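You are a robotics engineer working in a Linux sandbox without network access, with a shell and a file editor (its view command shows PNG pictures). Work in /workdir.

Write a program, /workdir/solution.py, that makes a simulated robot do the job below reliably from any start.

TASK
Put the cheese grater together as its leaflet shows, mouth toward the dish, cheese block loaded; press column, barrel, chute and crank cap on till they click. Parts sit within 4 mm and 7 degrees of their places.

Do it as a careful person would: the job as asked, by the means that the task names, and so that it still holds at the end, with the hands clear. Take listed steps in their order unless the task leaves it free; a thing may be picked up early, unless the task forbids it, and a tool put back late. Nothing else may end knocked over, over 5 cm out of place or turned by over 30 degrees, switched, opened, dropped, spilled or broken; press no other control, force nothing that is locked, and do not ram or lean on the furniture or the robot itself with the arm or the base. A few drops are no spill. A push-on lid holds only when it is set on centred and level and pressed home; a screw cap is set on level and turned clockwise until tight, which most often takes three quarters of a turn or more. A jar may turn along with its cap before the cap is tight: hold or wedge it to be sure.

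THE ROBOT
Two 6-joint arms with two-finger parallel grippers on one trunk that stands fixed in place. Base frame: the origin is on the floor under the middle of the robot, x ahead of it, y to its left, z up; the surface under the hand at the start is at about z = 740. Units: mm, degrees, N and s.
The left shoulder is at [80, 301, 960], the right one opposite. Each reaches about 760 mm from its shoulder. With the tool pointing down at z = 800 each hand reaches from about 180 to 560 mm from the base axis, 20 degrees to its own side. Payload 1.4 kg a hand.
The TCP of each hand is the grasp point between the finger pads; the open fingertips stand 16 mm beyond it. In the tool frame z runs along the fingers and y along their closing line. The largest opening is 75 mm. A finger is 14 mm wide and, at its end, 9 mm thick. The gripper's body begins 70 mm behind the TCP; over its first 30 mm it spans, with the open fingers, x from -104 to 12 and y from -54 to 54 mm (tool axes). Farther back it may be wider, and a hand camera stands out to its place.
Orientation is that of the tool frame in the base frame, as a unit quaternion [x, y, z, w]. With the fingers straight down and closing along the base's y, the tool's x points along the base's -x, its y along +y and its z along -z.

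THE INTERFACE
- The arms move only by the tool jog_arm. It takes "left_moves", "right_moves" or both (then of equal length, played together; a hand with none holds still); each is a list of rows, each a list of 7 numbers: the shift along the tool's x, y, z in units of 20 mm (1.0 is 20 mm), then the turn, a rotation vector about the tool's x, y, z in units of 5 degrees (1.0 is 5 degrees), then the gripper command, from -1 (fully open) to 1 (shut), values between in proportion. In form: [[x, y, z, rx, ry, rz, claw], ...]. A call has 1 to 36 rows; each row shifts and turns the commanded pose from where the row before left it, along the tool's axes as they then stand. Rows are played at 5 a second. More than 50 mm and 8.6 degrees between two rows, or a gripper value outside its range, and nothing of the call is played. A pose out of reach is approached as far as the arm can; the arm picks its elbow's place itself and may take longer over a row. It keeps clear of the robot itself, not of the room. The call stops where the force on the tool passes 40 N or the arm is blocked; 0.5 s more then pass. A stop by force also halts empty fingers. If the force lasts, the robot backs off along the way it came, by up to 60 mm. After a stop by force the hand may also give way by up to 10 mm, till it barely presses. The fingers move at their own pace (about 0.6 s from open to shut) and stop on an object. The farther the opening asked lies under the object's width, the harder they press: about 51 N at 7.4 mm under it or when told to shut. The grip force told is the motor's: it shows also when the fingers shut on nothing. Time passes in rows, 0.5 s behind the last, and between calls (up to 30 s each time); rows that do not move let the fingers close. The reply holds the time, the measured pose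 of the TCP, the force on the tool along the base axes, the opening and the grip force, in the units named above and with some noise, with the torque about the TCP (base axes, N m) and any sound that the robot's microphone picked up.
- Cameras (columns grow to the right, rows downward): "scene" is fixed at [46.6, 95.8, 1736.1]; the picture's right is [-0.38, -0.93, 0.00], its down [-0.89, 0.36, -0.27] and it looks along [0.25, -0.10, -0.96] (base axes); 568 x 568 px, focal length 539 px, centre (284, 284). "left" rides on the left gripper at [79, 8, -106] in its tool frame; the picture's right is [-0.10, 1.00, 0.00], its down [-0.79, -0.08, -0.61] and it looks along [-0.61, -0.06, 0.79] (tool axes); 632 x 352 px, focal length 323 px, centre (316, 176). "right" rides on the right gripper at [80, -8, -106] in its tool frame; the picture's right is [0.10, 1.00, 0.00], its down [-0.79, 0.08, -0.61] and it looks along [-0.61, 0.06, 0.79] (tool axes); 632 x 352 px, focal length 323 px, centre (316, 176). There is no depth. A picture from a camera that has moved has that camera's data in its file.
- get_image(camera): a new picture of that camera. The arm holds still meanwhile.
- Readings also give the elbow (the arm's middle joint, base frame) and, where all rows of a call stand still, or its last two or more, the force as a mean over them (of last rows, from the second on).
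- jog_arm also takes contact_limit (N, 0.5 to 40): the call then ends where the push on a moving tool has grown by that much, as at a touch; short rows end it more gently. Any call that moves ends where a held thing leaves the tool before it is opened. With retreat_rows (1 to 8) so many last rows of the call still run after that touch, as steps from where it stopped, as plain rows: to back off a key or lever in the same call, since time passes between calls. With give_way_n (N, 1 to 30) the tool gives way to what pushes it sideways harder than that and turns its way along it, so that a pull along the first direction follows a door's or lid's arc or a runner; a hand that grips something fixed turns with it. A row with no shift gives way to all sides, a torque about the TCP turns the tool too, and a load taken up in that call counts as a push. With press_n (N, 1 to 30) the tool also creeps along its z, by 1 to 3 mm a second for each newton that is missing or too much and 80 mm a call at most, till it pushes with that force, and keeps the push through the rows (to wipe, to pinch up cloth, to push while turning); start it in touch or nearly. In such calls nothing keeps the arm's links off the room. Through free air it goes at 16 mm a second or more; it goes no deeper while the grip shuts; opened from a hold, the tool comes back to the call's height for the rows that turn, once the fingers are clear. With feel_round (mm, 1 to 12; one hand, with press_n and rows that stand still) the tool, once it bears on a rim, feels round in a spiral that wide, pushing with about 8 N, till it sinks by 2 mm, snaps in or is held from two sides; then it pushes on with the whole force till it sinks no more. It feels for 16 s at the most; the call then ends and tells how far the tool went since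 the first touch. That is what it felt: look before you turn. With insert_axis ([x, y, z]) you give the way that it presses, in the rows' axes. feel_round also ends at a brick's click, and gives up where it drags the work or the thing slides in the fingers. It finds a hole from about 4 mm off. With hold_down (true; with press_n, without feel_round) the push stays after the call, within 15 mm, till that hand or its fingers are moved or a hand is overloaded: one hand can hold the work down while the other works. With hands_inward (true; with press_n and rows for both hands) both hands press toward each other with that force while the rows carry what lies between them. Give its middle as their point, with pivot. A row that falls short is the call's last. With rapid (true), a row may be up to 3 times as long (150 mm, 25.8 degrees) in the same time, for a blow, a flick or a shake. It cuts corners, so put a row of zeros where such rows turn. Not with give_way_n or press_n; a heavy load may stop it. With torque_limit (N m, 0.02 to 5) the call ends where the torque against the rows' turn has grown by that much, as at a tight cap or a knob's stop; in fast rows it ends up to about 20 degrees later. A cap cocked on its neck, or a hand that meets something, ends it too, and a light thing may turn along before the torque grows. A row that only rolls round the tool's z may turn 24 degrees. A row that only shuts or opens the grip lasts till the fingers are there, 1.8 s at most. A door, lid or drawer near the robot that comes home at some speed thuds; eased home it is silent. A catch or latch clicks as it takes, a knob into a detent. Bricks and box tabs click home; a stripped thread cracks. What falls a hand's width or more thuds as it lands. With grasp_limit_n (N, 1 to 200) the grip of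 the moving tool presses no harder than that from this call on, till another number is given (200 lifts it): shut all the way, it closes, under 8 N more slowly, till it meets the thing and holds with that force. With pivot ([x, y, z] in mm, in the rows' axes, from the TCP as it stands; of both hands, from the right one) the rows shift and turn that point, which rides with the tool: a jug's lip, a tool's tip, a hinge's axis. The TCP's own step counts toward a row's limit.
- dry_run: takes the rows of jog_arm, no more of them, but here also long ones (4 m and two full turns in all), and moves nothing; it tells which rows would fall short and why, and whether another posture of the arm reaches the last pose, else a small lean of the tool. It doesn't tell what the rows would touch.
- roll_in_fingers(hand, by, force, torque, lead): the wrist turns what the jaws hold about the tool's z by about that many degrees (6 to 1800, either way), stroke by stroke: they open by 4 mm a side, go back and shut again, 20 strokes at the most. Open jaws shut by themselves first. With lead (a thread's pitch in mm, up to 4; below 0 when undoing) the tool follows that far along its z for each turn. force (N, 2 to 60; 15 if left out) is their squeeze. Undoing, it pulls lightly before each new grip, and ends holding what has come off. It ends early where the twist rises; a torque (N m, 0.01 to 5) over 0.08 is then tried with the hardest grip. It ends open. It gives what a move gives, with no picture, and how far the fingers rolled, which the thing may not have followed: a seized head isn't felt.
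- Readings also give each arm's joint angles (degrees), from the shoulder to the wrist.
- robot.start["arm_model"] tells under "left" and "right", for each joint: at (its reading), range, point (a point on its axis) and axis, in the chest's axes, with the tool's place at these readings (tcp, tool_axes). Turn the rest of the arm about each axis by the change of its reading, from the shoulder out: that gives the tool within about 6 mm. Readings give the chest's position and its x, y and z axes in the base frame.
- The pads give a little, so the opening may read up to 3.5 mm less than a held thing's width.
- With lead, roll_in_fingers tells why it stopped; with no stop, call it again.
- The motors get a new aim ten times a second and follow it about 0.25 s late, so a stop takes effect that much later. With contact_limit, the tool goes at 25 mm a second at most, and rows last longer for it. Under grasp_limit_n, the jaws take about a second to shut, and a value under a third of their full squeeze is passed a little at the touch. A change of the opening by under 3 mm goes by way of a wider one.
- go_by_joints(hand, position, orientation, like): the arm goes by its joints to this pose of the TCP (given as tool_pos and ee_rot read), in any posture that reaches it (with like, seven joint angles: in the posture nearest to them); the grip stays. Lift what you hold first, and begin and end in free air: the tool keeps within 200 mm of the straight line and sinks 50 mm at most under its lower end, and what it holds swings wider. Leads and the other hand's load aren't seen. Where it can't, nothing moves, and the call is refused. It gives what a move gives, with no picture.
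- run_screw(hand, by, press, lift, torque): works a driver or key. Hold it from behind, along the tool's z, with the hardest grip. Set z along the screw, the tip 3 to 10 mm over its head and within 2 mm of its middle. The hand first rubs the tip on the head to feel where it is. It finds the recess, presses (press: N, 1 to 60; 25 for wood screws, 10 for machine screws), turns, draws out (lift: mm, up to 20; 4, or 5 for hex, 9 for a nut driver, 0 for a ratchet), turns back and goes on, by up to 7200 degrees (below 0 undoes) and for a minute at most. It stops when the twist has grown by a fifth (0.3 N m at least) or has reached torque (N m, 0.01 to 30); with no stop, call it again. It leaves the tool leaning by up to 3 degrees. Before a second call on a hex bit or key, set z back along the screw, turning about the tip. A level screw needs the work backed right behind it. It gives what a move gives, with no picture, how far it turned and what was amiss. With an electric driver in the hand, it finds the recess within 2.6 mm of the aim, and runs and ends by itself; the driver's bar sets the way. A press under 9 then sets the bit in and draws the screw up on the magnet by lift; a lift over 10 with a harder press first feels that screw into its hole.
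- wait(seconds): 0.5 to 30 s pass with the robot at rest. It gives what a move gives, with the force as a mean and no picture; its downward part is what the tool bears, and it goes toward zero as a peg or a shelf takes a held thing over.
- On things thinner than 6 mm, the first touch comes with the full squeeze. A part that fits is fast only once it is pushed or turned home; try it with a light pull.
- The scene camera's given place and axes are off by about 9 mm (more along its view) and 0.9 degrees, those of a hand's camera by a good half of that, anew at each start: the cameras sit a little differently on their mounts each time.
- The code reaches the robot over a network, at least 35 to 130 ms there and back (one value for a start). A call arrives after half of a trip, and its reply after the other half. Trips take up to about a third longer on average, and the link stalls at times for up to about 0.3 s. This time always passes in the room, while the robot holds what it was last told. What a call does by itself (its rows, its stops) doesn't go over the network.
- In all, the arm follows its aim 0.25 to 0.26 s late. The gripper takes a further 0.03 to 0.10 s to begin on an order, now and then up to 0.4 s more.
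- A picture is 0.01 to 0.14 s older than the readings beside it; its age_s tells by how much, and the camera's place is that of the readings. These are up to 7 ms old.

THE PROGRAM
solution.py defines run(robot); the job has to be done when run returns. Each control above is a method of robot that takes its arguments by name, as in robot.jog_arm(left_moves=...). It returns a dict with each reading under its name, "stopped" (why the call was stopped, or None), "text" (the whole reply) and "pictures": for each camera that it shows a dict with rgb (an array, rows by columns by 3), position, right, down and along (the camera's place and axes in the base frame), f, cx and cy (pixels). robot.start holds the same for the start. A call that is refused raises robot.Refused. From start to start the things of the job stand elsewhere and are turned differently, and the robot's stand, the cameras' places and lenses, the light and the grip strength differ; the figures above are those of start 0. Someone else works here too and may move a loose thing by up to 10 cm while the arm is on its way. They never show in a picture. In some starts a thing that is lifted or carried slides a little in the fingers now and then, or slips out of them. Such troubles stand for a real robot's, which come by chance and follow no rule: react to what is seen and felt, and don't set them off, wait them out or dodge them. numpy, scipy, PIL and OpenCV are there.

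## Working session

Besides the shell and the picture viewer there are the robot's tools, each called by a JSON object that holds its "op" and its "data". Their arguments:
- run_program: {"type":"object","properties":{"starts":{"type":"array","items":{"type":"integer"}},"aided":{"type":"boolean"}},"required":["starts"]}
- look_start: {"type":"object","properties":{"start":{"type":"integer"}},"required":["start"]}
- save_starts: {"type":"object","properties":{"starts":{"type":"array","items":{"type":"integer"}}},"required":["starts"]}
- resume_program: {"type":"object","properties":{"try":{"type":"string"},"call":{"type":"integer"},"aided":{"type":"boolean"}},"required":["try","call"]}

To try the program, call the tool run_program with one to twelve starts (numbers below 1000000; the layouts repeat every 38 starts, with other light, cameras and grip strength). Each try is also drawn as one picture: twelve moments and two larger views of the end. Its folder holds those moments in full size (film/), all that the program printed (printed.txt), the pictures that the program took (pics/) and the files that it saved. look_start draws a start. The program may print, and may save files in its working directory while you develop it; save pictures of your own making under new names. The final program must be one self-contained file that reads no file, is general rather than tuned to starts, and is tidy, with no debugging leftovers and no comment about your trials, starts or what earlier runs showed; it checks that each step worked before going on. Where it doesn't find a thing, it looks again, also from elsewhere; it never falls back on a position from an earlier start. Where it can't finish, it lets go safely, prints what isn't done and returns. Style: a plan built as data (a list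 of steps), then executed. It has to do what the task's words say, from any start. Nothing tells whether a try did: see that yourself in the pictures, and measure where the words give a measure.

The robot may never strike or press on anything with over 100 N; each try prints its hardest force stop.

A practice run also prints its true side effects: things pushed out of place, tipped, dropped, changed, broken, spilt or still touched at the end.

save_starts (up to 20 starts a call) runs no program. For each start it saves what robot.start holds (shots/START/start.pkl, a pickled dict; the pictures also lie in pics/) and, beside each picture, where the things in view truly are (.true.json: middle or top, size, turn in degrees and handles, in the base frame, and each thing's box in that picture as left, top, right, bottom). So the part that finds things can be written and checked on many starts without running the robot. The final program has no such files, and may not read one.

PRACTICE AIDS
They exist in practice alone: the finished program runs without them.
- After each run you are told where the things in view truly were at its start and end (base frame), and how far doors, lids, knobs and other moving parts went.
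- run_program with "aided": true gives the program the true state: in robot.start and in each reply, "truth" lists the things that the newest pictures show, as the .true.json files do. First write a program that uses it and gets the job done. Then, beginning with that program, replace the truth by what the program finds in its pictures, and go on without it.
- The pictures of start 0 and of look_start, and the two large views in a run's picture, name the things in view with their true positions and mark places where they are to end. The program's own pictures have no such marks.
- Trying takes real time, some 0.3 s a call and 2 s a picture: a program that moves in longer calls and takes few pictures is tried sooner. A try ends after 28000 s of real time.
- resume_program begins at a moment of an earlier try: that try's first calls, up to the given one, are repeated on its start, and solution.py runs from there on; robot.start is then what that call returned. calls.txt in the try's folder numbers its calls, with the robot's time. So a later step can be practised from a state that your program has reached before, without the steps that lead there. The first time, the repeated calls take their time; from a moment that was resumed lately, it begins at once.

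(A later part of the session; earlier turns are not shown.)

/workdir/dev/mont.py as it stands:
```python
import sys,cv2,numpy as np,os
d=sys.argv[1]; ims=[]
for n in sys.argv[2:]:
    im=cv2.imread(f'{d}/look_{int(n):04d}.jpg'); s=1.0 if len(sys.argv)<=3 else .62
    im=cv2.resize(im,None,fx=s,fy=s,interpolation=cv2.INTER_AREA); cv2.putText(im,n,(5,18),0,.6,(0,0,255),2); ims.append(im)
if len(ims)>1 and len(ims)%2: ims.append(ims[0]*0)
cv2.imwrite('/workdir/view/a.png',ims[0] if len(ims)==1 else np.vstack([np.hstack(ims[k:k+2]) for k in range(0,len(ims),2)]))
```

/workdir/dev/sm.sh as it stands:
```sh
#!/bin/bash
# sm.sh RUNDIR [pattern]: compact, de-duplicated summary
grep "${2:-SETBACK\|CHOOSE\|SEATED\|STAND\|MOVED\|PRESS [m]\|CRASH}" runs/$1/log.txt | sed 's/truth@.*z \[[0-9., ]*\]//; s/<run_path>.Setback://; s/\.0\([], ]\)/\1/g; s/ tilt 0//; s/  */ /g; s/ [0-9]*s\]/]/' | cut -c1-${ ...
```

```bash
cd /workdir; grep -A24 CRASH runs/029_start117/log.txt | grep "File" | cut -c1-100; W=220 dev/sm.sh 029_start117 "SETBACK\|SEATED\|MOVED\|PRESS.*dish\|STEP\|SABO"; grep "SEATED dish" runs/029_start117/log.txt | cut -c1-250
```

```text
  File "solution.py", line 2541, in run
  File "solution.py", line 2403, in execute
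  File "solution.py", line 2381, in attempt
  File "solution.py", line 1611, in find_parts
  File "solution.py", line 1559, in look_at
  File "solution.py", line 1518, in look
  File "solution.py", line 901, in study
  File "solution.py", line 718, in doubt
  File "solution.py", line 714, in relation
[0] STEP find the parts clicks 0-0/0
[66] STEP put the dish in its place ROOM 480 597 -313 [1817, 17055] clicks 0-0/0
[107] PRESS lined dish left 8 [ 0. 0.2 8. -0.1 -0.1 0.3] F [ 1.2 -0.1 -1.3] clicks 0 0
[111] PRESS touched dish left 0.9 [ 0.7 0.3 0.8 -0.2 -0.5 -0.1] F [-2.1 0.4 2.9] clicks 0 0
[116] PRESS engaged dish left 0.8 [ 1.1 0.5 -0.5 -0.2 -0.1 0.2] F [ 5.3 0.7 11.1] clicks 0 0
[116] PRESS finished dish left 0.8 [ 1.1 0.5 -0.5 -0.2 -0.1 0.2] F [ 5.3 0.7 11.1] clicks 0 0
[118] PRESS relaxed dish left 0.6 [ 1.4 -0.1 0.3 -0.3 -0.1 0.2] F [3.4 1.7 4.5] clicks 0 0
[124] SEATED dish True False [-0.7 1.1 0.5 0.2 -0. 0. ] 
[124] STEP put the column in its place clicks 0-0/0
[148] MOVED dish 133 [308, 165, 770] -93 -> 148 [317, 169, 774] -97 tilt 9
[180] SEATED column True True [ 0.1 0.5 0.8 -0. -0.2 -0.3] 
[180] STEP put the barrel in its place clicks 1-0/1
[232] SABOTAGE shove
[238] SETBACK hover < fit < attempt :: the grater is not where it was
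[259] STEP find the parts clicks 1-0/1
[124 176s] SEATED dish True False [-0.7  1.1  0.5  0.2 -0.   0. ] truth@124 [308.0, 165.0, 770.0] yaw -93.0 tilt 0 z [753.0, 788.0] | truth@124 [306.0, 130.0, 758.0] yaw -94.0 tilt 0 z [740.0, 776.0]
```

```bash
cd /workdir; awk -F'[][ ]' '$2>=124 && $2<=150' runs/029_start117/log.txt | grep -v "  step" | cut -c1-170; grep "LOOK" runs/029_start117/log.txt | awk -F'[][ ]' '$2>150' | grep -o "^\[[0-9]*\|dish[:(][^ ]*\( [nucv][0-9.)]*\)*" | tr '\n' ' '; rm -f view/a.png; python dev/mont.py runs/029_start117 133 138 148 156
```

```text
[124 176s] LOOK l foot:0.81/298/3 dish:0.83/265/4 drum:0.69/291/4 column:0.74/208/3 hopper:0.74/206/3 chute:0.79/146/0 cap:0.80/44/1 pusher:0.81/36/0 | miss [] lost []
[124 176s] SEATED dish True False [-0.7  1.1  0.5  0.2 -0.   0. ] truth@124 [308.0, 165.0, 770.0] yaw -93.0 tilt 0 z [753.0, 788.0] | truth@124 [306.0, 130.0, 758.0] yaw 
[124 176s] STEP put the column in its place clicks 0-0/0
[124 176s] CHOOSE column [217.3 191.9 740. ] yaw 2 tilt 0 truth@124 [218.0, 189.0, 774.0] yaw -90.0 tilt 0 z [740.0, 809.0] take 27 end 37 direct 27 stops 1 score 28
[125 178s]  jog l 3 sum [0. 0. 0. 0. 0. 0.] at [354.1 193.5 832.7] F [-0.5  0.2 -1.8] gap 47.5  
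[126 184s]  jog l 24 sum [105.3 -42.8  -1.5 -31.7  30.3 -89.1] at [234.5 194.8 833.8] F [ 0.6 -0.5  0.9] gap 47.5  
[127 185s]  jog l 1 sum [0. 0. 0. 0. 0. 0.] at [234.5 194.8 833.8] F [0.1 0.4 1.1] gap 47.5  
[128 185s] LOOK l foot:0.87/352/5 dish:0.85/170/17 column:0.77/167/2 pusher:0.81/101/3 chute:0.59/40/0 | miss [] lost []
[129 187s]  jog l 3 sum [-3.5 -2.9 12.3  0.5 -0.8 -0. ] at [231.1 194.  821.5] F [ 1.5 -0.8  0.3] gap 47.5  
[130 188s]  jog l 2 sum [ 1.6 -0.8 11.4  0.1  0.2 -0.3] at [226.9 193.1 810.9] F [-0.3  0.   2.1] gap 47.5  
[131 189s]  jog l 3 sum [ 1.1 -1.  11.5  0.2  0.5 -0.3] at [223.  191.  799.2] F [-1.2  0.4  1.3] gap 47.5  
[132 190s]  jog l 1 sum [0. 0. 0. 0. 0. 0.] at [223.1 190.9 799.2] F [-1.3  2.   1.4] gap 47.5  
[133 190s] LOOK l foot:0.81/250/4 column:0.72/172/1 dish:0.73/109/1 pusher:0.95/43/4 | miss [] lost []
[134 192s]  jog l 2 sum [-0.1 -1.   9.4  0.2 -0.  -0. ] at [221.4 190.4 790.2] F [ 0.4 -0.3  2. ] gap 47.5  
[135 193s]  jog l 2 sum [ 0.   1.1  7.1  0.  -0.  -0. ] at [215.5 190.7 785.6] F [-0.8 -1.   5.1] gap 47.5  
[136 194s]  jog l 2 sum [-1.4  2.5  8.1 -1.  -0.5  0.3] at [212.6 188.2 779.6] F [-2.1 -0.5 10.1] gap 47.7  
[137 195s]  jog l 2 sum [-3.5  2.5 -0.6 -0.7 -1.1 -0.3] at [213.2 188.3 779.1] F [-1.1 -3.3  9.3] gap 47.8  
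[138 196s]  jog l 2 sum [-4.1  1.1 -0.9 -0.9 -0.9  0.1] at [214.2 189.9 779.5] F [-2.2 -0.9  6.7] gap 47.7  
[139 197s]  jog l 2 sum [-1.   1.2  1.4 -0.6 -0.1 -0.1] at [214.6 190.8 779.2] F [-3.8 -0.8 11.4] gap 47.7  
[140 198s]  jog l 2 sum [-0.8  1.1 -0.2 -0.  -0.4 -0.4] at [215.  191.6 778.7] F [-0.8 -3.2 11. ] gap 47.7  
[141 199s]  jog l 2 sum [-1.9 -0.5 -0.  -0.  -0.1 -0.1] at [215.9 192.  779.1] F [-4.4 -1.3 11.2] gap 47.6  
[142 200s]  jog l 2 sum [ 1.6  0.8  1.2 -0.2  0.1  0.1] at [215.9 192.2 779.1] F [-4.2 -1.4 11.9] gap 47.5  
[143 201s]  jog l 2 sum [-1.1 -0.4 -0.6  0.1 -0.4  0. ] at [216.2 192.4 778.8] F [-0.5 -1.2  9. ] gap 47.5  
[144 202s]  jog l 3 sum [0. 0. 0. 0. 0. 0.] at [218.  192.9 777.8] F [-3.2 -1.5 10.9] gap 33.3 {'grasp_limit_n': 200} 
[145 203s]  jog l 4 sum [  7.5   0.5 -23.7  -0.2   0.6  -0.1] at [230.2 196.2 793.9] F [ 0.9  0.8 -2.3] gap 33.3  
[146 205s]  jog l 4 sum [ 16.2  -3.7 -26.4   2.3   2.9   0.4] at [219.1 193.5 822.2] F [-0.1 -0.9 -2.6] gap 33.3  
[147 206s]  jog l 1 sum [0. 0. 0. 0. 0. 0.] at [218.8 193.3 822.4] F [ 0.1 -1.3 -1.8] gap 33.3  
[148 206s] LOOK l foot:0.79/260/3 column:0.73/119/8 pusher:0.94/71/0 chute:0.54/22/1 | miss [] lost [] dish(s0.37 n132 u0 c1.00 v0.42)
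[148 206s] MOVED dish 133 [308.0, 165.0, 770.0] -93.0 -> 148 [317.0, 169.0, 774.0] -97.0 tilt 9
[148 206s]    held [-12.6   0.3  37.5   0.1 164.8  -0.5]
[149 211s]  jog l 20 sum [-122.3  -63.1  -30.4   -6.7   -3.8   96.3] at [299.1  90.  843.7] F [-0.7  2.   0.7] gap 33.3  
[150 212s]  jog l 1 sum [0. 0. 0. 0. 0. 0.] at [299.3  90.1 843.7] F [-1.5  1.2 -0.1] gap 33.3  
[151 [156 dish(s0.17 n120 u0 c1.00 v0.41) [180 [184 [189 [198 [200 [203 [215 dish(s0.35 n143 u2 c1.00 v0.53) [218 [223 [232 [235 [238 dish(s0.18 n203 u0 c0.53 v0.72) c [241 [244 [259 [ WARN:0@0.049] global loadsave.cpp:275 findDecoder imread_('runs/029_start117/look_0138.jpg'): can't open/read file: check file path/integrity
Traceback (most recent call last):
  File "/workdir/dev/mont.py", line 5, in <module>
    im=cv2.resize(im,None,fx=s,fy=s,interpolation=cv2.INTER_AREA); cv2.putText(im,n,(5,18),0,.6,(0,0,255),2); ims.append(im)
cv2.error: OpenCV(4.12.0) /io/opencv/modules/imgproc/src/resize.cpp:4208: error: (-215:Assertion failed) !ssize.empty() in function 'resize'
```

View /workdir/view/a.png

```text
The path /workdir/view/a.png does not exist. Please provide a valid path.
```

```bash
cd /workdir && ls && wc -l src/* && cat src/f_scene.py
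```

```text
build.py
dev
pics
runs
shots
solution.py
src
start0
view
   132 src/a_geometry.py
   168 src/b_shape.py
    93 src/c_parts.py
   268 src/d_view.py
   187 src/e_belief.py
   109 src/f_scene.py
   128 src/g_space.py
    94 src/h_grasps.py
   260 src/i_driver.py
   154 src/j_cell.py
   159 src/k_planner.py
   232 src/l_skills.py
   279 src/m_fitting.py
   110 src/z_main.py
  2373 total
# ---------------------------------------------------------------- the scene

ROLLS = np.arange(-45, 45, 2.0)


class Scene:
    """Keeps track of the parts in the pictures of the hands' cameras."""

    def __init__(self):
        self.belief = Belief()
        shapes = catalogue()
        self.parts = {name: Part(self.belief, name, shapes[name]) for name in LOOKS}
        self.square = shapes["square"]

    def known(self):
        return [part for part in self.parts.values() if part.known()]

    def study(self, view, camera, seek=()):
        """Brings the belief up to date with one picture; gives the matches of the parts that it shows."""
        def others(part, riders=()):
            seen = inv(camera.world())
            return [(other.shape, seen @ other.world()) for other in self.known() if other not in (part, *riders)] + view.screens

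        def extent(part):
            return len(Sighting(view, part.shape, inv(camera.world()) @ part.world(), reach=0).points)

        matches = {}
        for part in sorted(filter(extent, self.known()), key=extent, reverse=True):
            match = best_match(view, part.shape, *self.belief.doubt(camera, part), others(part))
            if match is None or match.count < (12 if part.bearer else 20):
                continue
            coloured = colours_fit(view, part, match.seen_at, others(part), (DARK,))[0] > 0.6
            DOUBT(part, match, colours_fit(view, part, match.seen_at, others(part), (DARK,))[0])  # dev
            if match.support > part.support + (-0.1 if coloured else 0.15) and match.surprise < 30:
                self.belief.learn(camera, part, match.seen_at, *match.evidence())
                part.sightings, part.misses, matches[part.name] = part.sightings + 1, 0, match
            elif match.sighting.share > 0.6:
                part.misses += 1
                gone = part.name != "hopper" and (part.misses > 1 or match.support < 0.3)
                if part.bearer is None and (gone or part.sightings < 2):
                    part.lose()
        for part in self.parts.values():
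            if part.local is None or part.name in seek:
                to_beat = matches[part.name].support + 0.04 if part.name in matches else 0
                riders = [other for other in self.parts.values() if other is not part and other.on(part) is not None]
                match = self.find(view, camera, part, riders, others(part, riders), to_beat)
                if match:
                    matches[part.name] = match
            if part.name in matches and part.may_be_over():
                self.check_end(view, part, inv(camera.world()) @ part.world(), others(part))
        return matches

    @staticmethod
    def check_end(view, part, seen_at, others):
        """Turns a part over in the belief if the end that the camera sees has a socket and should not, or the other way."""
        under = seen_at[:3, 2] @ seen_at[:3, 3] > 0
        end_at = seen_at if under else seen_at @ part.over
        pixels = view.project(apply(end_at, SOCKETS[part.name]))
        shown = (view.free(pixels) & (view.at(view.silhouette(others), pixels) == 0)).all(0)
        if shown.mean() > 0.7 and end_at[:3, 2] @ end_at[:3, 3] > 0.0025 * np.sum(end_at[:3, 3] ** 2):
            contrast = np.percentile(np.abs(np.subtract(*view.at(view.logs[..., 0], pixels[:, shown]))), 85)
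            LOG("end", None, part.name, round(float(contrast), 2), bool(under))  # dev
            if contrast < 0.1 if under else contrast > 0.2:
                part.turn_over()

    def square_scores(self, view, camera):
        """How well a picture bears out the edges of the drum's square, at each of ROLLS."""
        seen = inv(camera.world())
        others = [(part.shape, seen @ part.world()) for part in self.known()]
        nudges = np.c_[grid((-0.4, 0, 0.4), (-0.4, 0, 0.4)), np.zeros(9)]
        scores = np.zeros(len(ROLLS))
        for k, seen_at in enumerate(seen @ self.parts["drum"].world() @ spin(Z, ROLLS)):
            sighting = Sighting(view, self.square, seen_at, others, reach=0)
            if len(sighting.points) < 15:
                return 0 * scores
            strength = view.strength(view.project(apply(seen_at, sighting.points) + nudges[:, None]), sighting.normals)
            scores[k] = (strength / (strength + 0.04)).mean(1).max()
        return scores - np.median(scores)

    def find(self, view, camera, part, riders, others, to_beat):
        """Searches the whole picture for a part that is on the table, with the parts that it bears."""
        def allowed(spots):
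            return np.abs(spots[:, 1] + 228) < 108 if part.name == "hopper" else spots[:, 1] > -300

        trial, best = Part(self.belief, part.name, part.shape), None
        if riders:
            trial.shape = Shape.joined([(each.shape, each.on(part)) for each in (part, *riders)])
            trial.colours, trial.support = (DARK, PALE, BLUE, RED), 0.55
        for there in (there for rest in part.rests for there in candidates(view, camera.world(), trial, rest, others, allowed)):
            trial.lay(there, 5, 6)
            expected, doubt = self.belief.doubt(camera, trial)
            match = Match(view, trial.shape, expected, doubt, expected, others)
            own, alike, wood = colours_fit(view, trial, match.seen_at, others)
            sound = match.sighting.share > 0.65 and match.support > trial.support and own > 0.7 and alike < 0.35 and wood > 0.3
            DEBUG(part.name, there, match, own, alike, wood, sound)  # dev
            if sound and (best is None or match.support > best[0].support):
                best = match, there
        self.belief.dismiss(trial)
        if best and best[0].support > to_beat:
            match, there = best
            reverse, was = there[:3, 2] @ part.lay_at[:3, 2] < -0.3, part.local
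            part.lay(there, 10, 10)
            self.belief.learn(camera, part, match.seen_at, *match.evidence())
            if reverse and part.may_be_over():
                part.turn_over()
            if was is not None:
                part.roll(part.period * np.rint(yaw_of(inv(part.local) @ was) / part.period))
            part.sightings, part.misses = 1, 0
            return match
```

```bash
cd /workdir && cat src/z_main.py && cat src/g_space.py
```

```text
# ---------------------------------------------------------------- the job

@dataclass
class Seat:
    """Where a part goes on its base, and how."""
    part: str
    base: str
    at: np.ndarray
    period: float
    depth: float
    finish: str
    push: float = 0
    way: int = -1
    left: float = 0
    tip: tuple = (0, 0, 0)
    play: tuple = (0,)

    def variants(self):
        return self.at @ spin(Z, grid(np.arange(0, 360, self.period), self.play).sum(1))

    def offset(self, local):
        """How far a part's tip is from its place on the base, and how much the part leans."""
        off = inv(self.at) @ local
        return norm(apply(off, np.array(self.tip)) - self.tip), lean_of(off)

    def holds(self, local):
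        return np.all(np.less(self.offset(local), (3.8, 6)))

    def costs(self, grasps):
        """For each variant and grasp: for being turned, for a seat out of the camera's sight, and for pushing askew."""
        ahead = apply(inv(grasps), self.tip + 15 * self.way * Z) - (80, 0, -106)
        blind = np.clip(np.degrees(np.arctan2(ahead[:, 0], ahead[:, 2])) + 14, 0, 20) * (self.way < 0)
        askew = lean_of(self.way * grasps)
        return 0.6 * np.abs(grid(np.arange(0, 360, self.period), self.play)[:, 1:]) + 0.5 * blind + 0.002 * self.push * askew


BENDING, DRUM_HOME = 0.15, 41.4
SQUEEZE = {"cheese": 15, "dish": 20}
SEATS = [
    Seat("dish", "foot", shift(-35.5, 0, 13.1), 30, 7, "lower"),
    Seat("column", "foot", shift(45, 0, 17.6), 90, 19, "drive", 28),
    Seat("barrel", "foot", shift(41, 0, 71.6), 360, 15, "drive", 28),
    Seat("drum", "barrel", shift(-41.4, 0, 48) @ spin(Y, 90), 90, 60, "lower", 0, 1, 9, (0, 0, 68), (0, 5, -5, 12, -12, 25, -25)),
    Seat("crank", "drum", shift(25.2, 0, 76.3), 360, 20, "twist_on", tip=(-25.2, 0, 0)),
    Seat("cap", "drum", shift(z=86), 30, 10, "pinch", 24),
    Seat("chute", "barrel", shift(4, 0, 79.2), 180, 7, "drive", 28),
    Seat("cheese", "chute", shift(z=-7.5), 180, 50.5, "lower", left=32),
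    Seat("pusher", "chute", shift(z=28.5), 180, 14.5, "lower"),
]


@dataclass(eq=False)
class Step:
    """One step of the plan: what it is for, what does it, and what tells that it is done.

    It may fail `tries` times; after that the job goes on without it if it only `helps`."""
    aim: str
    do: callable
    done: callable
    details: tuple = ()
    tries: int = 6
    helps: bool = False


PLAN = [
    Step("find the parts", Fitter.find_parts, Fitter.parts_found, tries=4),
    Step("stand up the parts that have toppled", Fitter.stand_up, Fitter.all_upright, helps=True),
    Step("stand the foot where both hands can work", Fitter.move_foot, Fitter.foot_stands_well, helps=True),
    Step("move the parts over which the grater would grow", Fitter.give_grater_room, Fitter.grater_has_room, tries=3, helps=True),
    *[Step(f"put the {seat.part} in its place", Fitter.fit, Fitter.fitted, (seat,)) for seat in SEATS],
    Step("take the hands away", Fitter.stand_clear, Fitter.hands_clear),
]


def attempt(action, *details):
    """Tells whether an action ran to its end, and prints why if it did not."""
    try:
        action(*details)
        return True
    except (Setback, np.linalg.LinAlgError) as setback:
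        print(f"setback: {setback}")
        LOG("SETBACK", None, traceback.format_exc(limit=-6))  # dev
        return False


def run(robot):
    execute(Fitter(robot))


def execute(fitter):
    """Always does the first step that is not done, so that what comes undone is done again."""
    tried = dict.fromkeys(PLAN, 0.0)

    def due(step):
        return not (step.helps and tried[step] >= step.tries or step.done(fitter, *step.details))

    while (step := next(filter(due, PLAN), None)) and tried[step] < step.tries:
        fitter.restlessness = min(4 * int(tried[step]), 10)
        CHECKPOINT(fitter, step.aim)  # dev
        if attempt(step.do, fitter, *step.details):
            tried[step] += 0.5 if due(step) else 0.15
        else:
            tried[step] += 1
            any(attempt(fitter.recover) for _ in range(4))
    if step:
        attempt(fitter.stand_clear)
        left = [later for later in PLAN if later.details and not later.done(fitter, *later.details)]
        print("not done:", "; ".join(later.aim for later in left or [step]))
    else:
        print("the grater is put together")
# ---------------------------------------------------------------- free space
# The arm and the hand are sets of balls (x, y, z, radius).

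OPEN = 75.0
LINK_BALLS = {
    1: [(0, 0, z, 48) for z in (60, 130, 200)],
    2: [(0, 0, 0, 62)] + [(-60, 0, z, 44) for z in (20, 70, 120, 170, 220)],
    3: [(0, 0, 0, 48), (0, 0, 40, 42), (0, 0, 74, 42), (-50, 0, 74, 42)],
}
PALM_BALLS = np.array([(x, y, -85, 20) for x in (-89, -60, -31, -3) for y in (-45, -15, 15, 45)]
                      + [(-44, 0, z, 38) for z in (-115, -145)] + [(-84, 0, -120, 22)]
                      + [(x, 0, -113, 15) for x in (10, 35, 60)] + [(85 + 7 * k, y, -114 + 5.5 * k, 19) for k in (-1, 1) for y in (-13, 13)], float)
FINGER_BALLS = np.array([(x, radius, z, radius)
                         for z, radius, far in ((11.5, 4.5, -8), (5, 4.5, -15), (-2, 4.5, -21), (-10, 5, -27), (-20, 6, -35),
                                                (-31, 8, -49), (-44, 11, -76), (-57, 12, -106))
                         for x in np.linspace(7.5 - radius, far + radius, int((7.5 - far) / radius / 1.6) + 1)])


def finger_balls(gap):
    return np.vstack([(FINGER_BALLS + (0, gap / 2, 0, 0)) * (1, side, 1, 1) for side in (1, -1)])


def carried(T, balls):
    balls = np.asarray(balls, float)
    centres = apply(T, balls[:, :3])
    return np.concatenate([centres, np.broadcast_to(balls[:, 3:], centres.shape[:-1] + (1,))], -1)


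def arm_balls(frames, extra):
    """The balls of the links, of the palm and of what else rides with the tool."""
    links = [carried(frames[link], balls) for link, balls in LINK_BALLS.items()]
    return np.concatenate(links + [carried(frames[-1], np.vstack([PALM_BALLS, extra]))], -2)


class Room:
    """The table and what stands round it. Until they are seen, the wall and the leaflet are taken to be near."""

    def __init__(self):
        self.wall, self.leaflet, self.mill = 420.0, 580.0, -180.0
        self.borders = {BLUE: np.zeros((0, 3)), PALE: np.zeros((0, 3))}

    def study(self, view, camera, things):
        """Measures where the table's wood meets the blue wall and the white leaflet, leaving out these things."""
        colours = np.where(view.blocked | view.silhouette(view.screens + things), -1, view.colours.astype(int))
        wood = cv2.morphologyEx(np.uint8(colours == WOOD), cv2.MORPH_OPEN, np.ones((9, 9)))
        if camera[2, 3] < TABLE + 250:
            return
        for colour in self.borders:
            _, labels, sizes, _ = cv2.connectedComponentsWithStats(np.uint8(colours == colour))
            large = np.uint8((sizes[labels, cv2.CC_STAT_AREA] > 5000) & (labels > 0))
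            points = on_level(view, camera, np.argwhere(wood & grown(large, 5))[:, ::-1], TABLE)
            x, y, _ = points.T
            chosen = (y > 350) & (x > 250) & (x < 700) if colour == BLUE else (x > 540) & (y > -130) & (y < 400)
            self.borders[colour] = np.vstack([self.borders[colour], points[chosen]])
        if self.seen(BLUE):
            self.wall = np.median(self.borders[BLUE][:, 1])
        if self.seen(PALE):
            self.leaflet = np.percentile(self.borders[PALE][:, 0], 30)

    def seen(self, colour):
        return len(self.borders[colour]) > (300 if colour == BLUE else 600)

    def distance(self, points):
        x, y, z = np.moveaxis(points, -1, 0)
        ramp = (self.leaflet - x) * 0.89 + (z - TABLE) * 0.45
        return np.min([self.wall - 6 - y, np.maximum(ramp - 6, z - TABLE - 275), np.maximum(y - self.mill, z - TABLE - 105),
                       np.maximum(x - 172, z - 880), np.hypot(x, y) - 70], 0)


class Space:
    """Tells how far sets of balls keep from the room, from some parts and from other balls."""

    def __init__(self, room, placed, balls=None):
        self.room, self.balls = room, balls
        self.placed = [(shape, inv(there), apply(there, shape.middle)) for shape, there in placed]
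        self.top = max((apply(there, shape.corners)[:, 2].max() for shape, there in placed), default=TABLE)

    def clearance(self, balls, enough=20.0, table=True):
        flat = balls.reshape(-1, 4)
        centres, (x, y, z, radii) = flat[:, :3], flat.T.copy()
        gaps = np.minimum(self.room.distance(centres), z - TABLE if table else np.inf) - radii
        low = np.flatnonzero(z - radii < self.top + enough)
        x, y, z, reach = x[low], y[low], z[low], radii[low] + enough
        for shape, into, (a, b, c) in self.placed:
            near = low[(x - a) ** 2 + (y - b) ** 2 + (z - c) ** 2 < (1.25 * shape.radius + reach) ** 2]
            gaps[near] = np.minimum(gaps[near], shape.distance(apply(into, centres[near])) - radii[near])
        if self.balls is not None:
            big = self.balls[self.balls[:, 3] > 7]
            gaps = np.minimum(gaps, (cdist(big[:, :3], centres) - big[:, 3:]).min(0) - radii - 12)
        return np.minimum(gaps.reshape(balls.shape[:-1]).min(-1), enough)


def joint_line(a, b, degrees):
    return np.linspace(a, b, int(np.abs((b - a) * (1.5, 1.5, 1.2, 0.8, 0.6, 0.5)).max() / degrees) + 2)


def find_route(clearance, start, goal, rng):
    """Joint angles to pass through, found by growing a tree from either end; `clearance` rates arrays of them."""
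    ends = clearance(np.array([start, goal]))

    def free(a, b):
        line = joint_line(a, b, 1.5)
        wanted = [end - 2 + 2.5 * np.abs(line - q).max(1) for end, q in zip(ends, (start, goal))]
        return np.all(clearance(line) > np.minimum(np.min(wanted, 0), 18))

    trees, route = [[[start]], [[goal]]], [start, goal] if free(start, goal) else None
    for attempt in range(900):
        if route:
            break
        aim = start + (goal - start) * rng.uniform(-0.1, 1.1) + rng.normal(size=6) * (10 + attempt / 15) * (0.6, 1, 1, 1, 1, 1)
        aim = np.clip(aim - (0, 10, 0, 0, 0, 0), LOWEST + (5, 5, 30, 5, 15, 5), HIGHEST - (5, 5, 5, 5, 15, 5))
        reached = []
        for tree in trees:
            branch = min(tree, key=lambda branch: norm(branch[-1] - aim))
            near = branch[-1] + (aim - branch[-1]) * min(1, 12 / norm(aim - branch[-1]))
            if free(branch[-1], near):
                reached += [branch + [aim]] * int(free(near, aim))
                tree.append(branch + [aim if reached and reached[-1][0] is branch[0] else near])
        if len(reached) == 2:
            route = reached[0] + reached[1][-2::-1]
    if route is None:
        return None
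    route = [q for a, b in zip(route, route[1:]) for q in np.linspace(a, b, 5)[:-1]] + [goal]
    for _ in range(60):
        i, j = sorted(rng.integers(len(route), size=2))
        if j > i + 1 and free(route[i], route[j]):
            del route[i + 1:j]
    return route
```

```bash
cd /workdir && cat src/i_driver.py && cat src/h_grasps.py
```

```text
# ---------------------------------------------------------------- moving the arms

class Setback(Exception):
    """Something did not go as planned; the step may be tried again."""


class Hand(Linkage):
    """One arm. Each joint trails its aim by `lag` degrees: by its friction, and by what it pushes.

    `haven` is a pose in free air to which the hand can go straight back."""

    FRICTION = np.array([0.08, 0.16, 0.15, 0.6, 0.55, 0.5])
    STIFFNESS = np.array([6, 6, 6, 0.45, 0.45, 0.45])

    def __init__(self, belief, name, start):
        super().__init__(belief, SIDES[name])
        self.name, self.claw, self.lag = name, -1.0, np.zeros(6)
        self.held, self.move, self.grip = None, None, 0.0
        self.read(start)
        self.haven = self.world()
        picture = start["pictures"][name]
        given = pose(picture["position"], Rotation.from_matrix(np.c_[picture["right"], picture["down"], picture["along"]]).as_matrix())
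        self.camera = Body(belief)
        self.camera.put(self, inv(self.reading) @ given, spread(3, 3, 7, 0.3, 0.3, 0.3))

    def read(self, reply):
        self.reading = pose(reply[self.name + "_tool_pos"], Rotation.from_quat(reply[self.name + "_ee_rot"]).as_matrix())
        self.angles = np.delete(reply[self.name + "_joint angles"], 2)
        self.gap = max(reply[self.name + "_finger_gap"], 0.0)
        self.force = np.array(reply[self.name + "_contact_force"])
        q = joints_for(self.side, self.reading)
        self.moved_to(q if np.isfinite(q).all() else self.angles)

    def notice_loss(self):
        """Gives up what it held if the fingers have shut on nothing; tells whether they have."""
        lost = self.held is not None and self.gap < 2
        if lost:
            self.held.lose(toppled=True)
            self.held = None
        return lost

    def load_balls(self):
        """The balls of the fingers and of what they hold."""
        load = [carried(self.held.local, self.held.shape.balls)] if self.held else []
        return np.vstack([finger_balls(self.gap), *load])

    def balls(self):
        return arm_balls(self.frames, self.load_balls())

    def idle_lag(self, turns=0.0):
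        return np.clip(self.lag + turns, -self.FRICTION, self.FRICTION)

    def hang_free(self, travelled):
        """Takes it that the tool touches nothing. The aims scatter from move to move, so a short one tells only a share."""
        self.lag += min(0.3 + travelled / 22, 1) * (self.idle_lag() - self.lag)

    def turns_for(self, target, point, force=np.zeros(3)):
        """How the aims must change for a point of the tool to reach its place in a true pose, and to push there.

        A wrist joint is not turned back for a trifle: the big joints make up for it."""
        here = apply(self.world(), point)
        levers = np.array([np.cross(T[:3, :3] @ axis, here - T[:3, 3]) for T, axis in zip(self.frames, joint_axes(self.side))]).T
        turns = self.joints_at(target) - self.joints_at(self.world())
        if not np.isfinite(turns).all():
            raise Setback(f"the {self.name} hand does not reach there")
        turns[3:] *= ((turns * self.lag > 0) | (np.abs(turns) > 0.5))[3:]
        miss = apply(target, point) - apply(self.frames_at(self.q + turns)[-1], point)
        turns[:3] += np.linalg.lstsq(np.radians(levers[:, :3]), miss, rcond=0.06)[0]
        turns += force @ levers / 1000 / self.STIFFNESS
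        return np.where(np.abs(turns) > 0.02, turns + self.FRICTION * np.sign(turns), self.idle_lag()) - self.lag


@dataclass
class Track:
    """A hand's straight way to a true pose of its TCP. `point` of the tool is kept on it, and pushes with `push`.

    `backing` is the track of another hand that holds against the push."""
    hand: Hand
    end: np.ndarray
    way: np.ndarray
    point: np.ndarray
    backing: "Track" = None
    push: float = 0.0
    idle: float = 2.5

    def at(self, short):
        return pose(-short * self.way) @ self.end

    def miss(self):
        return apply(self.end, self.point) - apply(self.hand.world(), self.point)

    def short(self):
        return self.miss() @ self.way

    def aside(self):
        return self.miss() - self.short() * self.way

    def yield_sideways(self):
        """Moves the track over to where the point is."""
        self.end = pose(-self.aside()) @ self.end

    def resistance(self):
        return max(-self.hand.force @ self.way - self.idle, 0)

    def left(self):
        """How far there truly is to go, allowing for the arm's bending and for what the backing has yielded."""
        return self.short() + BENDING * self.resistance() + (max(self.backing.left(), 0) if self.backing else 0)

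    def turns(self, short):
        return self.hand.turns_for(self.at(short), self.point, self.push * self.way)


class Driver:
    """Plays paths on the robot and keeps the readings up to date."""

    ROW = np.array([20.0, 20, 20, 5, 5, 5])

    def __init__(self, robot, belief):
        self.robot, self.clicks, self.pops = robot, 0, 0
        self.hands = [Hand(belief, name, robot.start) for name in SIDES]

    def other(self, hand):
        return self.hands[hand is self.hands[0]]

    def listen(self, reply):
        """Counts the joints that have snapped shut, and those that have popped open."""
        heard = " ".join(line for line in reply["text"].splitlines() if line.startswith("heard"))
        self.clicks, self.pops = self.clicks + heard.count("snap"), self.pops + heard.count("pop")

    def jog(self, paths, still=1, **options):
        """Takes the aims of each hand's joints through a list of changes, and then stands still for some rows."""
        rows, angles = {}, {hand: hand.angles for hand in paths}
        for hand, path in paths.items():
            poses = linkage(hand.side, hand.q + hand.lag + np.vstack([np.zeros(6), *path]))[-1]
            steps = [to_step(step) for step in inv(poses[:-1]) @ poses[1:]] + [np.zeros(6)] * still
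            rows[hand.name + "_moves"] = [[*map(float, step / self.ROW), hand.claw] for step in steps]
        for first in range(0, len(steps), 36):
            try:
                reply = self.robot.jog_arm(**{name: moves[first:first + 36] for name, moves in rows.items()}, **options)
            except self.robot.Refused as refusal:
                raise Setback(f"a move was refused: {refusal}") from refusal
            for hand in self.hands:
                hand.read(reply)
            self.listen(reply)
            LOG("jog", self, rows, options, reply)  # dev
            if reply["stopped"]:
                for hand in paths:
                    hand.lag = np.zeros(6)
                if any(len(path) or hand.held for hand, path in paths.items()):
                    raise Setback(f"a move was stopped: {reply['stopped']}")
        for hand, path in paths.items():
            hand.lag = hand.lag + (path[-1] if len(path) else 0) - (hand.angles - angles[hand])

    def nudge(self, turns):
        """Changes the aims of each hand's joints in a straight line."""
        count = max(int(np.abs(turn * (1.5, 1.5, 1.3, 0.8, 0.7, 0.5)).max() / 2.5) for turn in turns.values()) + 1
        self.jog({hand: np.outer(np.arange(1, count + 1) / count, turn) for hand, turn in turns.items()})

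    def set_gap(self, hand, gap, **options):
        claw = float(np.clip(1 - 2 * gap / OPEN, -1, 1))
        if claw != hand.claw:
            hand.claw = claw
            self.jog({hand: []}, still=3, **options)

    def follow(self, hand, route):
        """Goes through joint angles in free air, easing in and out."""
        line = np.vstack([joint_line(a, b, 0.3) for a, b in zip(route, route[1:])])
        readings = linkage(hand.side, line)[-1]
        distances, angles = apart(readings[:-1], readings[1:])
        along = np.r_[0, np.cumsum(np.maximum(distances / (26 if hand.held else 36), angles / 6.5))]
        rows, at = [line[0]], 0.0
        while at < along[-1]:
            at += min(1, 0.35 + 0.5 * at, 0.2 + 0.4 * (along[-1] - at))
            rows.append(line[min(np.searchsorted(along, at), len(along) - 1)])
        hand.lag = hand.idle_lag()
        try:
            self.jog({hand: np.array(rows[1:] or rows) - line[0]})
        finally:
            hand.haven = hand.world()
        for turns in np.diff(rows, axis=0):
            hand.lag = hand.idle_lag(turns)

    def step_to(self, hand, target, point=np.zeros(3)):
        """One short move through free air to a true pose of the TCP."""
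        way = target[:3, 3] - hand.world()[:3, 3]
        self.nudge({hand: hand.turns_for(target, point)})
        LOG("step", self, hand, target, point)  # dev
        if norm(hand.force) > 13 and hand.force @ unit(way) < -8 and (target - hand.world())[:3, 3] @ unit(way) > 1.5:
            self.relax(hand)
            raise Setback(f"the {hand.name} hand met something")
        hand.hang_free(norm(way))

    def creep(self, hand, target, pace, point=np.zeros(3)):
        """Goes straight to a true pose in short moves, each of which makes up for the last one's error."""
        start = hand.world()
        step = to_step(inv(start) @ target)
        count = int(max(norm(step[:3]) / pace, norm(step[3:]) / 6)) + 1
        for k in range(1, count + 1):
            self.step_to(hand, start @ from_step(step * k / count), point)

    def line_up(self, track, short, within, pace):
        """Comes to a place on a track, with the track's point this near to the line."""
        self.creep(track.hand, track.at(short), pace, track.point)
        track.idle += min(track.resistance(), 6)
        for tries in range(8):
            misses = norm(track.aside()), 0.5 * abs(track.short() - short), 0.5 * apart(track.hand.world(), track.end)[1]
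            if max(misses) < within * (1 + 0.1 * tries):
                break
            self.step_to(track.hand, track.at(short), track.point)

    def slide(self, track, short, newtons, pace):
        """Goes on along a track till it is this short of the end, something clicks, or this force gets it no farther."""
        clicks, stalls = self.clicks, 0
        for _ in range(80):
            before = track.short()
            if track.left() < short + 0.3 or self.clicks > clicks or stalls > 1 or track.resistance() > newtons + 2:
                break
            step = np.clip(track.left() - short, 0.8, pace)
            self.nudge({track.hand: track.turns(before - step)})
            LOG("slide", self, track)  # dev
            if before - track.short() > 0.45 * step:
                track.push, stalls = max(track.push - 1, 0), 0
            else:
                stalls += track.push >= newtons - 2
                track.push = min(1.15 * track.push + 1.5, newtons - 2)

    def feel_round(self, track, short, reach, twist):
        """Slides in a spiral over a rim, twisting to and fro, till the track goes on to this depth; tells whether it did."""
        hand, centre = track.hand, apply(track.end, track.point)
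        end, rim, first, drag = track.end, track.short(), unit(np.cross(track.way, (0.6, 0.5, 0.6))), 1.0
        for k in range(int(np.pi * reach ** 2)):
            if track.left() < short:
                break
            radius, before = np.sqrt((k + 1) / np.pi), track.short()
            aside = radius * turning(360 * radius * track.way) @ first
            track.end = pose(centre + aside) @ spin(track.way, twist * np.sin(1.1 * k)) @ pose(-centre) @ end
            wanted = track.aside()
            self.nudge({hand: hand.turns_for(track.at(min(before, rim) - 0.7), track.point, 1.5 * track.way + drag * unit(wanted))})
            drag = np.clip(drag + 1.5 * track.aside() @ wanted / (wanted @ wanted + 0.2) - 0.2, 0, 3.5)
            LOG("feel", self, track, aside, drag)  # dev
            if min(before, rim) - track.short() > 0.9:
                track.yield_sideways()
                self.slide(track, short - 1.5, 4, 1.5)
        track.yield_sideways()
        return track.left() < short

    def relax(self, *hands):
        """Takes the push off."""
        for share in (0.5, 0.7, 1, 1, 1):
            if all(np.all(np.abs(hand.lag) < hand.FRICTION + 0.08) for hand in hands):
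                break
            self.nudge({hand: -share * hand.lag for hand in hands})

    def picture(self, hand):
        self.jog({hand: []})
        reply = self.robot.get_image(camera=hand.name)
        self.listen(reply)
        if "heard" in reply["text"]: LOG("heard in picture", self, reply["text"][-100:])  # dev
        picture = reply["pictures"][hand.name]
        return View(picture["rgb"], picture["f"], (picture["cx"] - 0.5, picture["cy"] - 0.5))
# ---------------------------------------------------------------- grasps

HOVER = 55.0
STEEP = (0, 15, 23, 30, 37, 44, 50)


@dataclass
class Grip:
    """Fingers round `point`, closing along `across`, with the point `depth` beyond the TCP; `flat` if on flat faces.

    The hand may be tilted from the part's upright about the closing line, either way, by each of `tilts`."""
    point: tuple
    across: np.ndarray
    width: float
    depth: float = 0.0
    cost: float = 0.0
    flat: bool = True
    tilts: tuple = (*range(0, 181, 15), 22, 37, 52)


GRIPS = {
    "foot": [Grip((45, 0, 25), axis, 22, 12, tilts=(0, 15, 30)) for axis in (X, Y)],
    "dish": [*(Grip(tuple(31.4 * out + 24 * Z), 0.957 * out - 0.29 * Z, 4, 10, flat=False) for out in spokes(12)),
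             Grip((0, 0, 8), Y, 60, 10, 8, False)],
    "column": [Grip((0, 0, z), axis, 34, 0, cost) for axis in (X, Y) for z, cost in ((38, 0), (22, 2))],
    "barrel": [Grip((4, 0, 52), Y, 59, flat=False), Grip((4, 0, 80), Y, 33.8, 11, 6), Grip((0, 0, 48), X, 64, 26, 8)],
    "drum": [Grip((0, 0, z), axis, width, depth, 0, False, (10, 30, 42, 54, 60, 90, 105, 120, 135, 150))
             for axis in (X, Y) for z, width, depth in ((52, 50, 0), (5, 54.4, 8))],
    "flange": [Grip((0, 0, -9), Y, 47, 9)],
    "crank": [Grip((-25.2, 0, 7.5), Y, 22, 12), Grip((6, 0, 3), Y, 16.2, 11, 6), Grip((26.2, 0, 27), X, 20, 10, 8, False),
              *(Grip((26.2, 0, 27), out, 20, 10, 8, False, STEEP) for out in spokes(16)[1:8])],
    "cap": [*(Grip((0, 0, 8.5), out, 20.2, 12, 0, False, STEEP) for out in spokes(20)[:10]), Grip((0, 0, 6.5), Y, 20.2, 12, 4, False)],
    "chute": [Grip((0, 0, z), axis, width, depth, depth) for z, depth in ((28, 0), (10, 8)) for axis, width in ((Y, 40.8), (X, 47))],
    "cheese": [Grip((0, 0, z), axis, width, 10) for z in (6, 30) for axis, width in ((Y, 23.8), (X, 29.8))],
    "pusher": [Grip((0, 0, 54), Y, 37.6, 4), Grip((0, 0, 54), X, 43.6, 4), Grip((0, 0, 28), Y, 26.2, 8), Grip((0, 0, 28), X, 31.6, 8)],
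}


class Grasps:
    """Every way of holding one part: the tool's poses in the part's frame, and which can take it `standing` on the table."""

    def __init__(self, name, shape):
        rows = []
        for grip in GRIPS[name]:
            for across in (grip.across, -grip.across):
                down = unit(across * across[2] - Z)
                frame = pose(grip.point, np.c_[np.cross(across, down), across, down])
                for tilt in np.unique(np.outer((1, -1), grip.tilts) % 360):
                    rows.append((frame @ spin(Y, tilt) @ shift(z=-grip.depth), grip.width, grip.cost, grip.flat))
        poses, widths, costs, flats = map(np.array, zip(*rows))
        gaps = np.minimum(widths + (20 if name == "dish" else 14), OPEN)
        opened, shut = (np.array([finger_balls(gap) for gap in openings]) for openings in (gaps, widths))
        fits = (shape.distance(apply(poses, PALM_BALLS[:, :3])) > PALM_BALLS[:, 3]).all(1)
        if name == "dish":
            x, y, z = np.moveaxis(apply(poses, opened[..., :3]), -1, 0)
            astride = (np.hypot(np.hypot(x, y) - 34.5, z - 33) > opened[..., 3] + 5).all(1) & (poses[:, 2, 2] < -0.7)
            fits &= np.where(widths < 10, astride, poses[:, 2, 2] > 0.55)
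        else:
            fits &= (shape.distance(apply(poses, shut[..., :3])) > shut[..., 3] - 1).all(1)
        self.poses, self.widths, self.gaps, self.costs, self.flats = (values[fits] for values in (poses, widths, gaps, costs, flats))
        self.fingers = np.hstack([opened, shut])[fits]
        self.balls = np.hstack([self.fingers, np.broadcast_to(PALM_BALLS, (len(self.fingers), *PALM_BALLS.shape))]).swapaxes(1, 2)
        self.standing = self.heights(self.poses[None])[0] > 0.5

    def heights(self, tools):
        """How high the lowest point of the hand is, for sets of one pose for each grasp."""
        return (tools[..., 2, :3].swapaxes(0, 1) @ self.balls[:, :3] - self.balls[:, 3:]).min(-1).T + tools[..., 2, 3]

    def shun(self, grasp):
        """Makes a grasp, and those much like it, a poorer choice."""
        distances, angles = apart(self.poses, grasp)
        self.costs = self.costs + 6 * ((distances < 6) & (angles < 10))

    def rate(self, hand, space, places, away):
        """How well the hand can hold the part at each of its places with each grasp, and come and go along `away`."""
        if len(places) > 20:
            return np.vstack([self.rate(hand, space, places[k:k + 20], away) for k in range(0, len(places), 20)])
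        tools = places[:, None] @ self.poses
        scores = np.full(tools.shape[:2], -np.inf)
        at, grasp = np.nonzero(self.heights(tools) > TABLE)
        if len(at):
            tools = tools[at, grasp]
            joints = hand.joints_at(np.stack([tools, pose(away) @ tools, tools @ shift(z=-HOVER)]))
            ease = leeway(joints).min(0)
            at, grasp, tools, joints, ease = at[ease > 4], grasp[ease > 4], tools[ease > 4], joints[:, ease > 4], ease[ease > 4]
        if len(at):
            fingers = self.fingers[grasp]
            tips = space.clearance(np.concatenate([apply(tools, fingers[..., :3]), fingers[..., 3:]], -1), 6)
            midway = carried(np.stack([pose(away / 2) @ tools, tools @ shift(z=-HOVER / 2)]), PALM_BALLS)
            body = np.vstack([space.clearance(arm_balls(hand.frames_at(joints), np.zeros((0, 4)))), space.clearance(midway)]).min(0)
            score = np.minimum(ease, 18) + tips + 0.7 * np.minimum(body, 18) - self.costs[grasp]
            score += 3 * np.minimum(body - 4, 0) + 8 * np.minimum(tips - 1, 0) + 0.08 * np.minimum(joints[0, :, 2] - 70, 0)
            scores[at, grasp] = np.where((tips > 0) & (body > -5), score, -np.inf)
        return scores
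```

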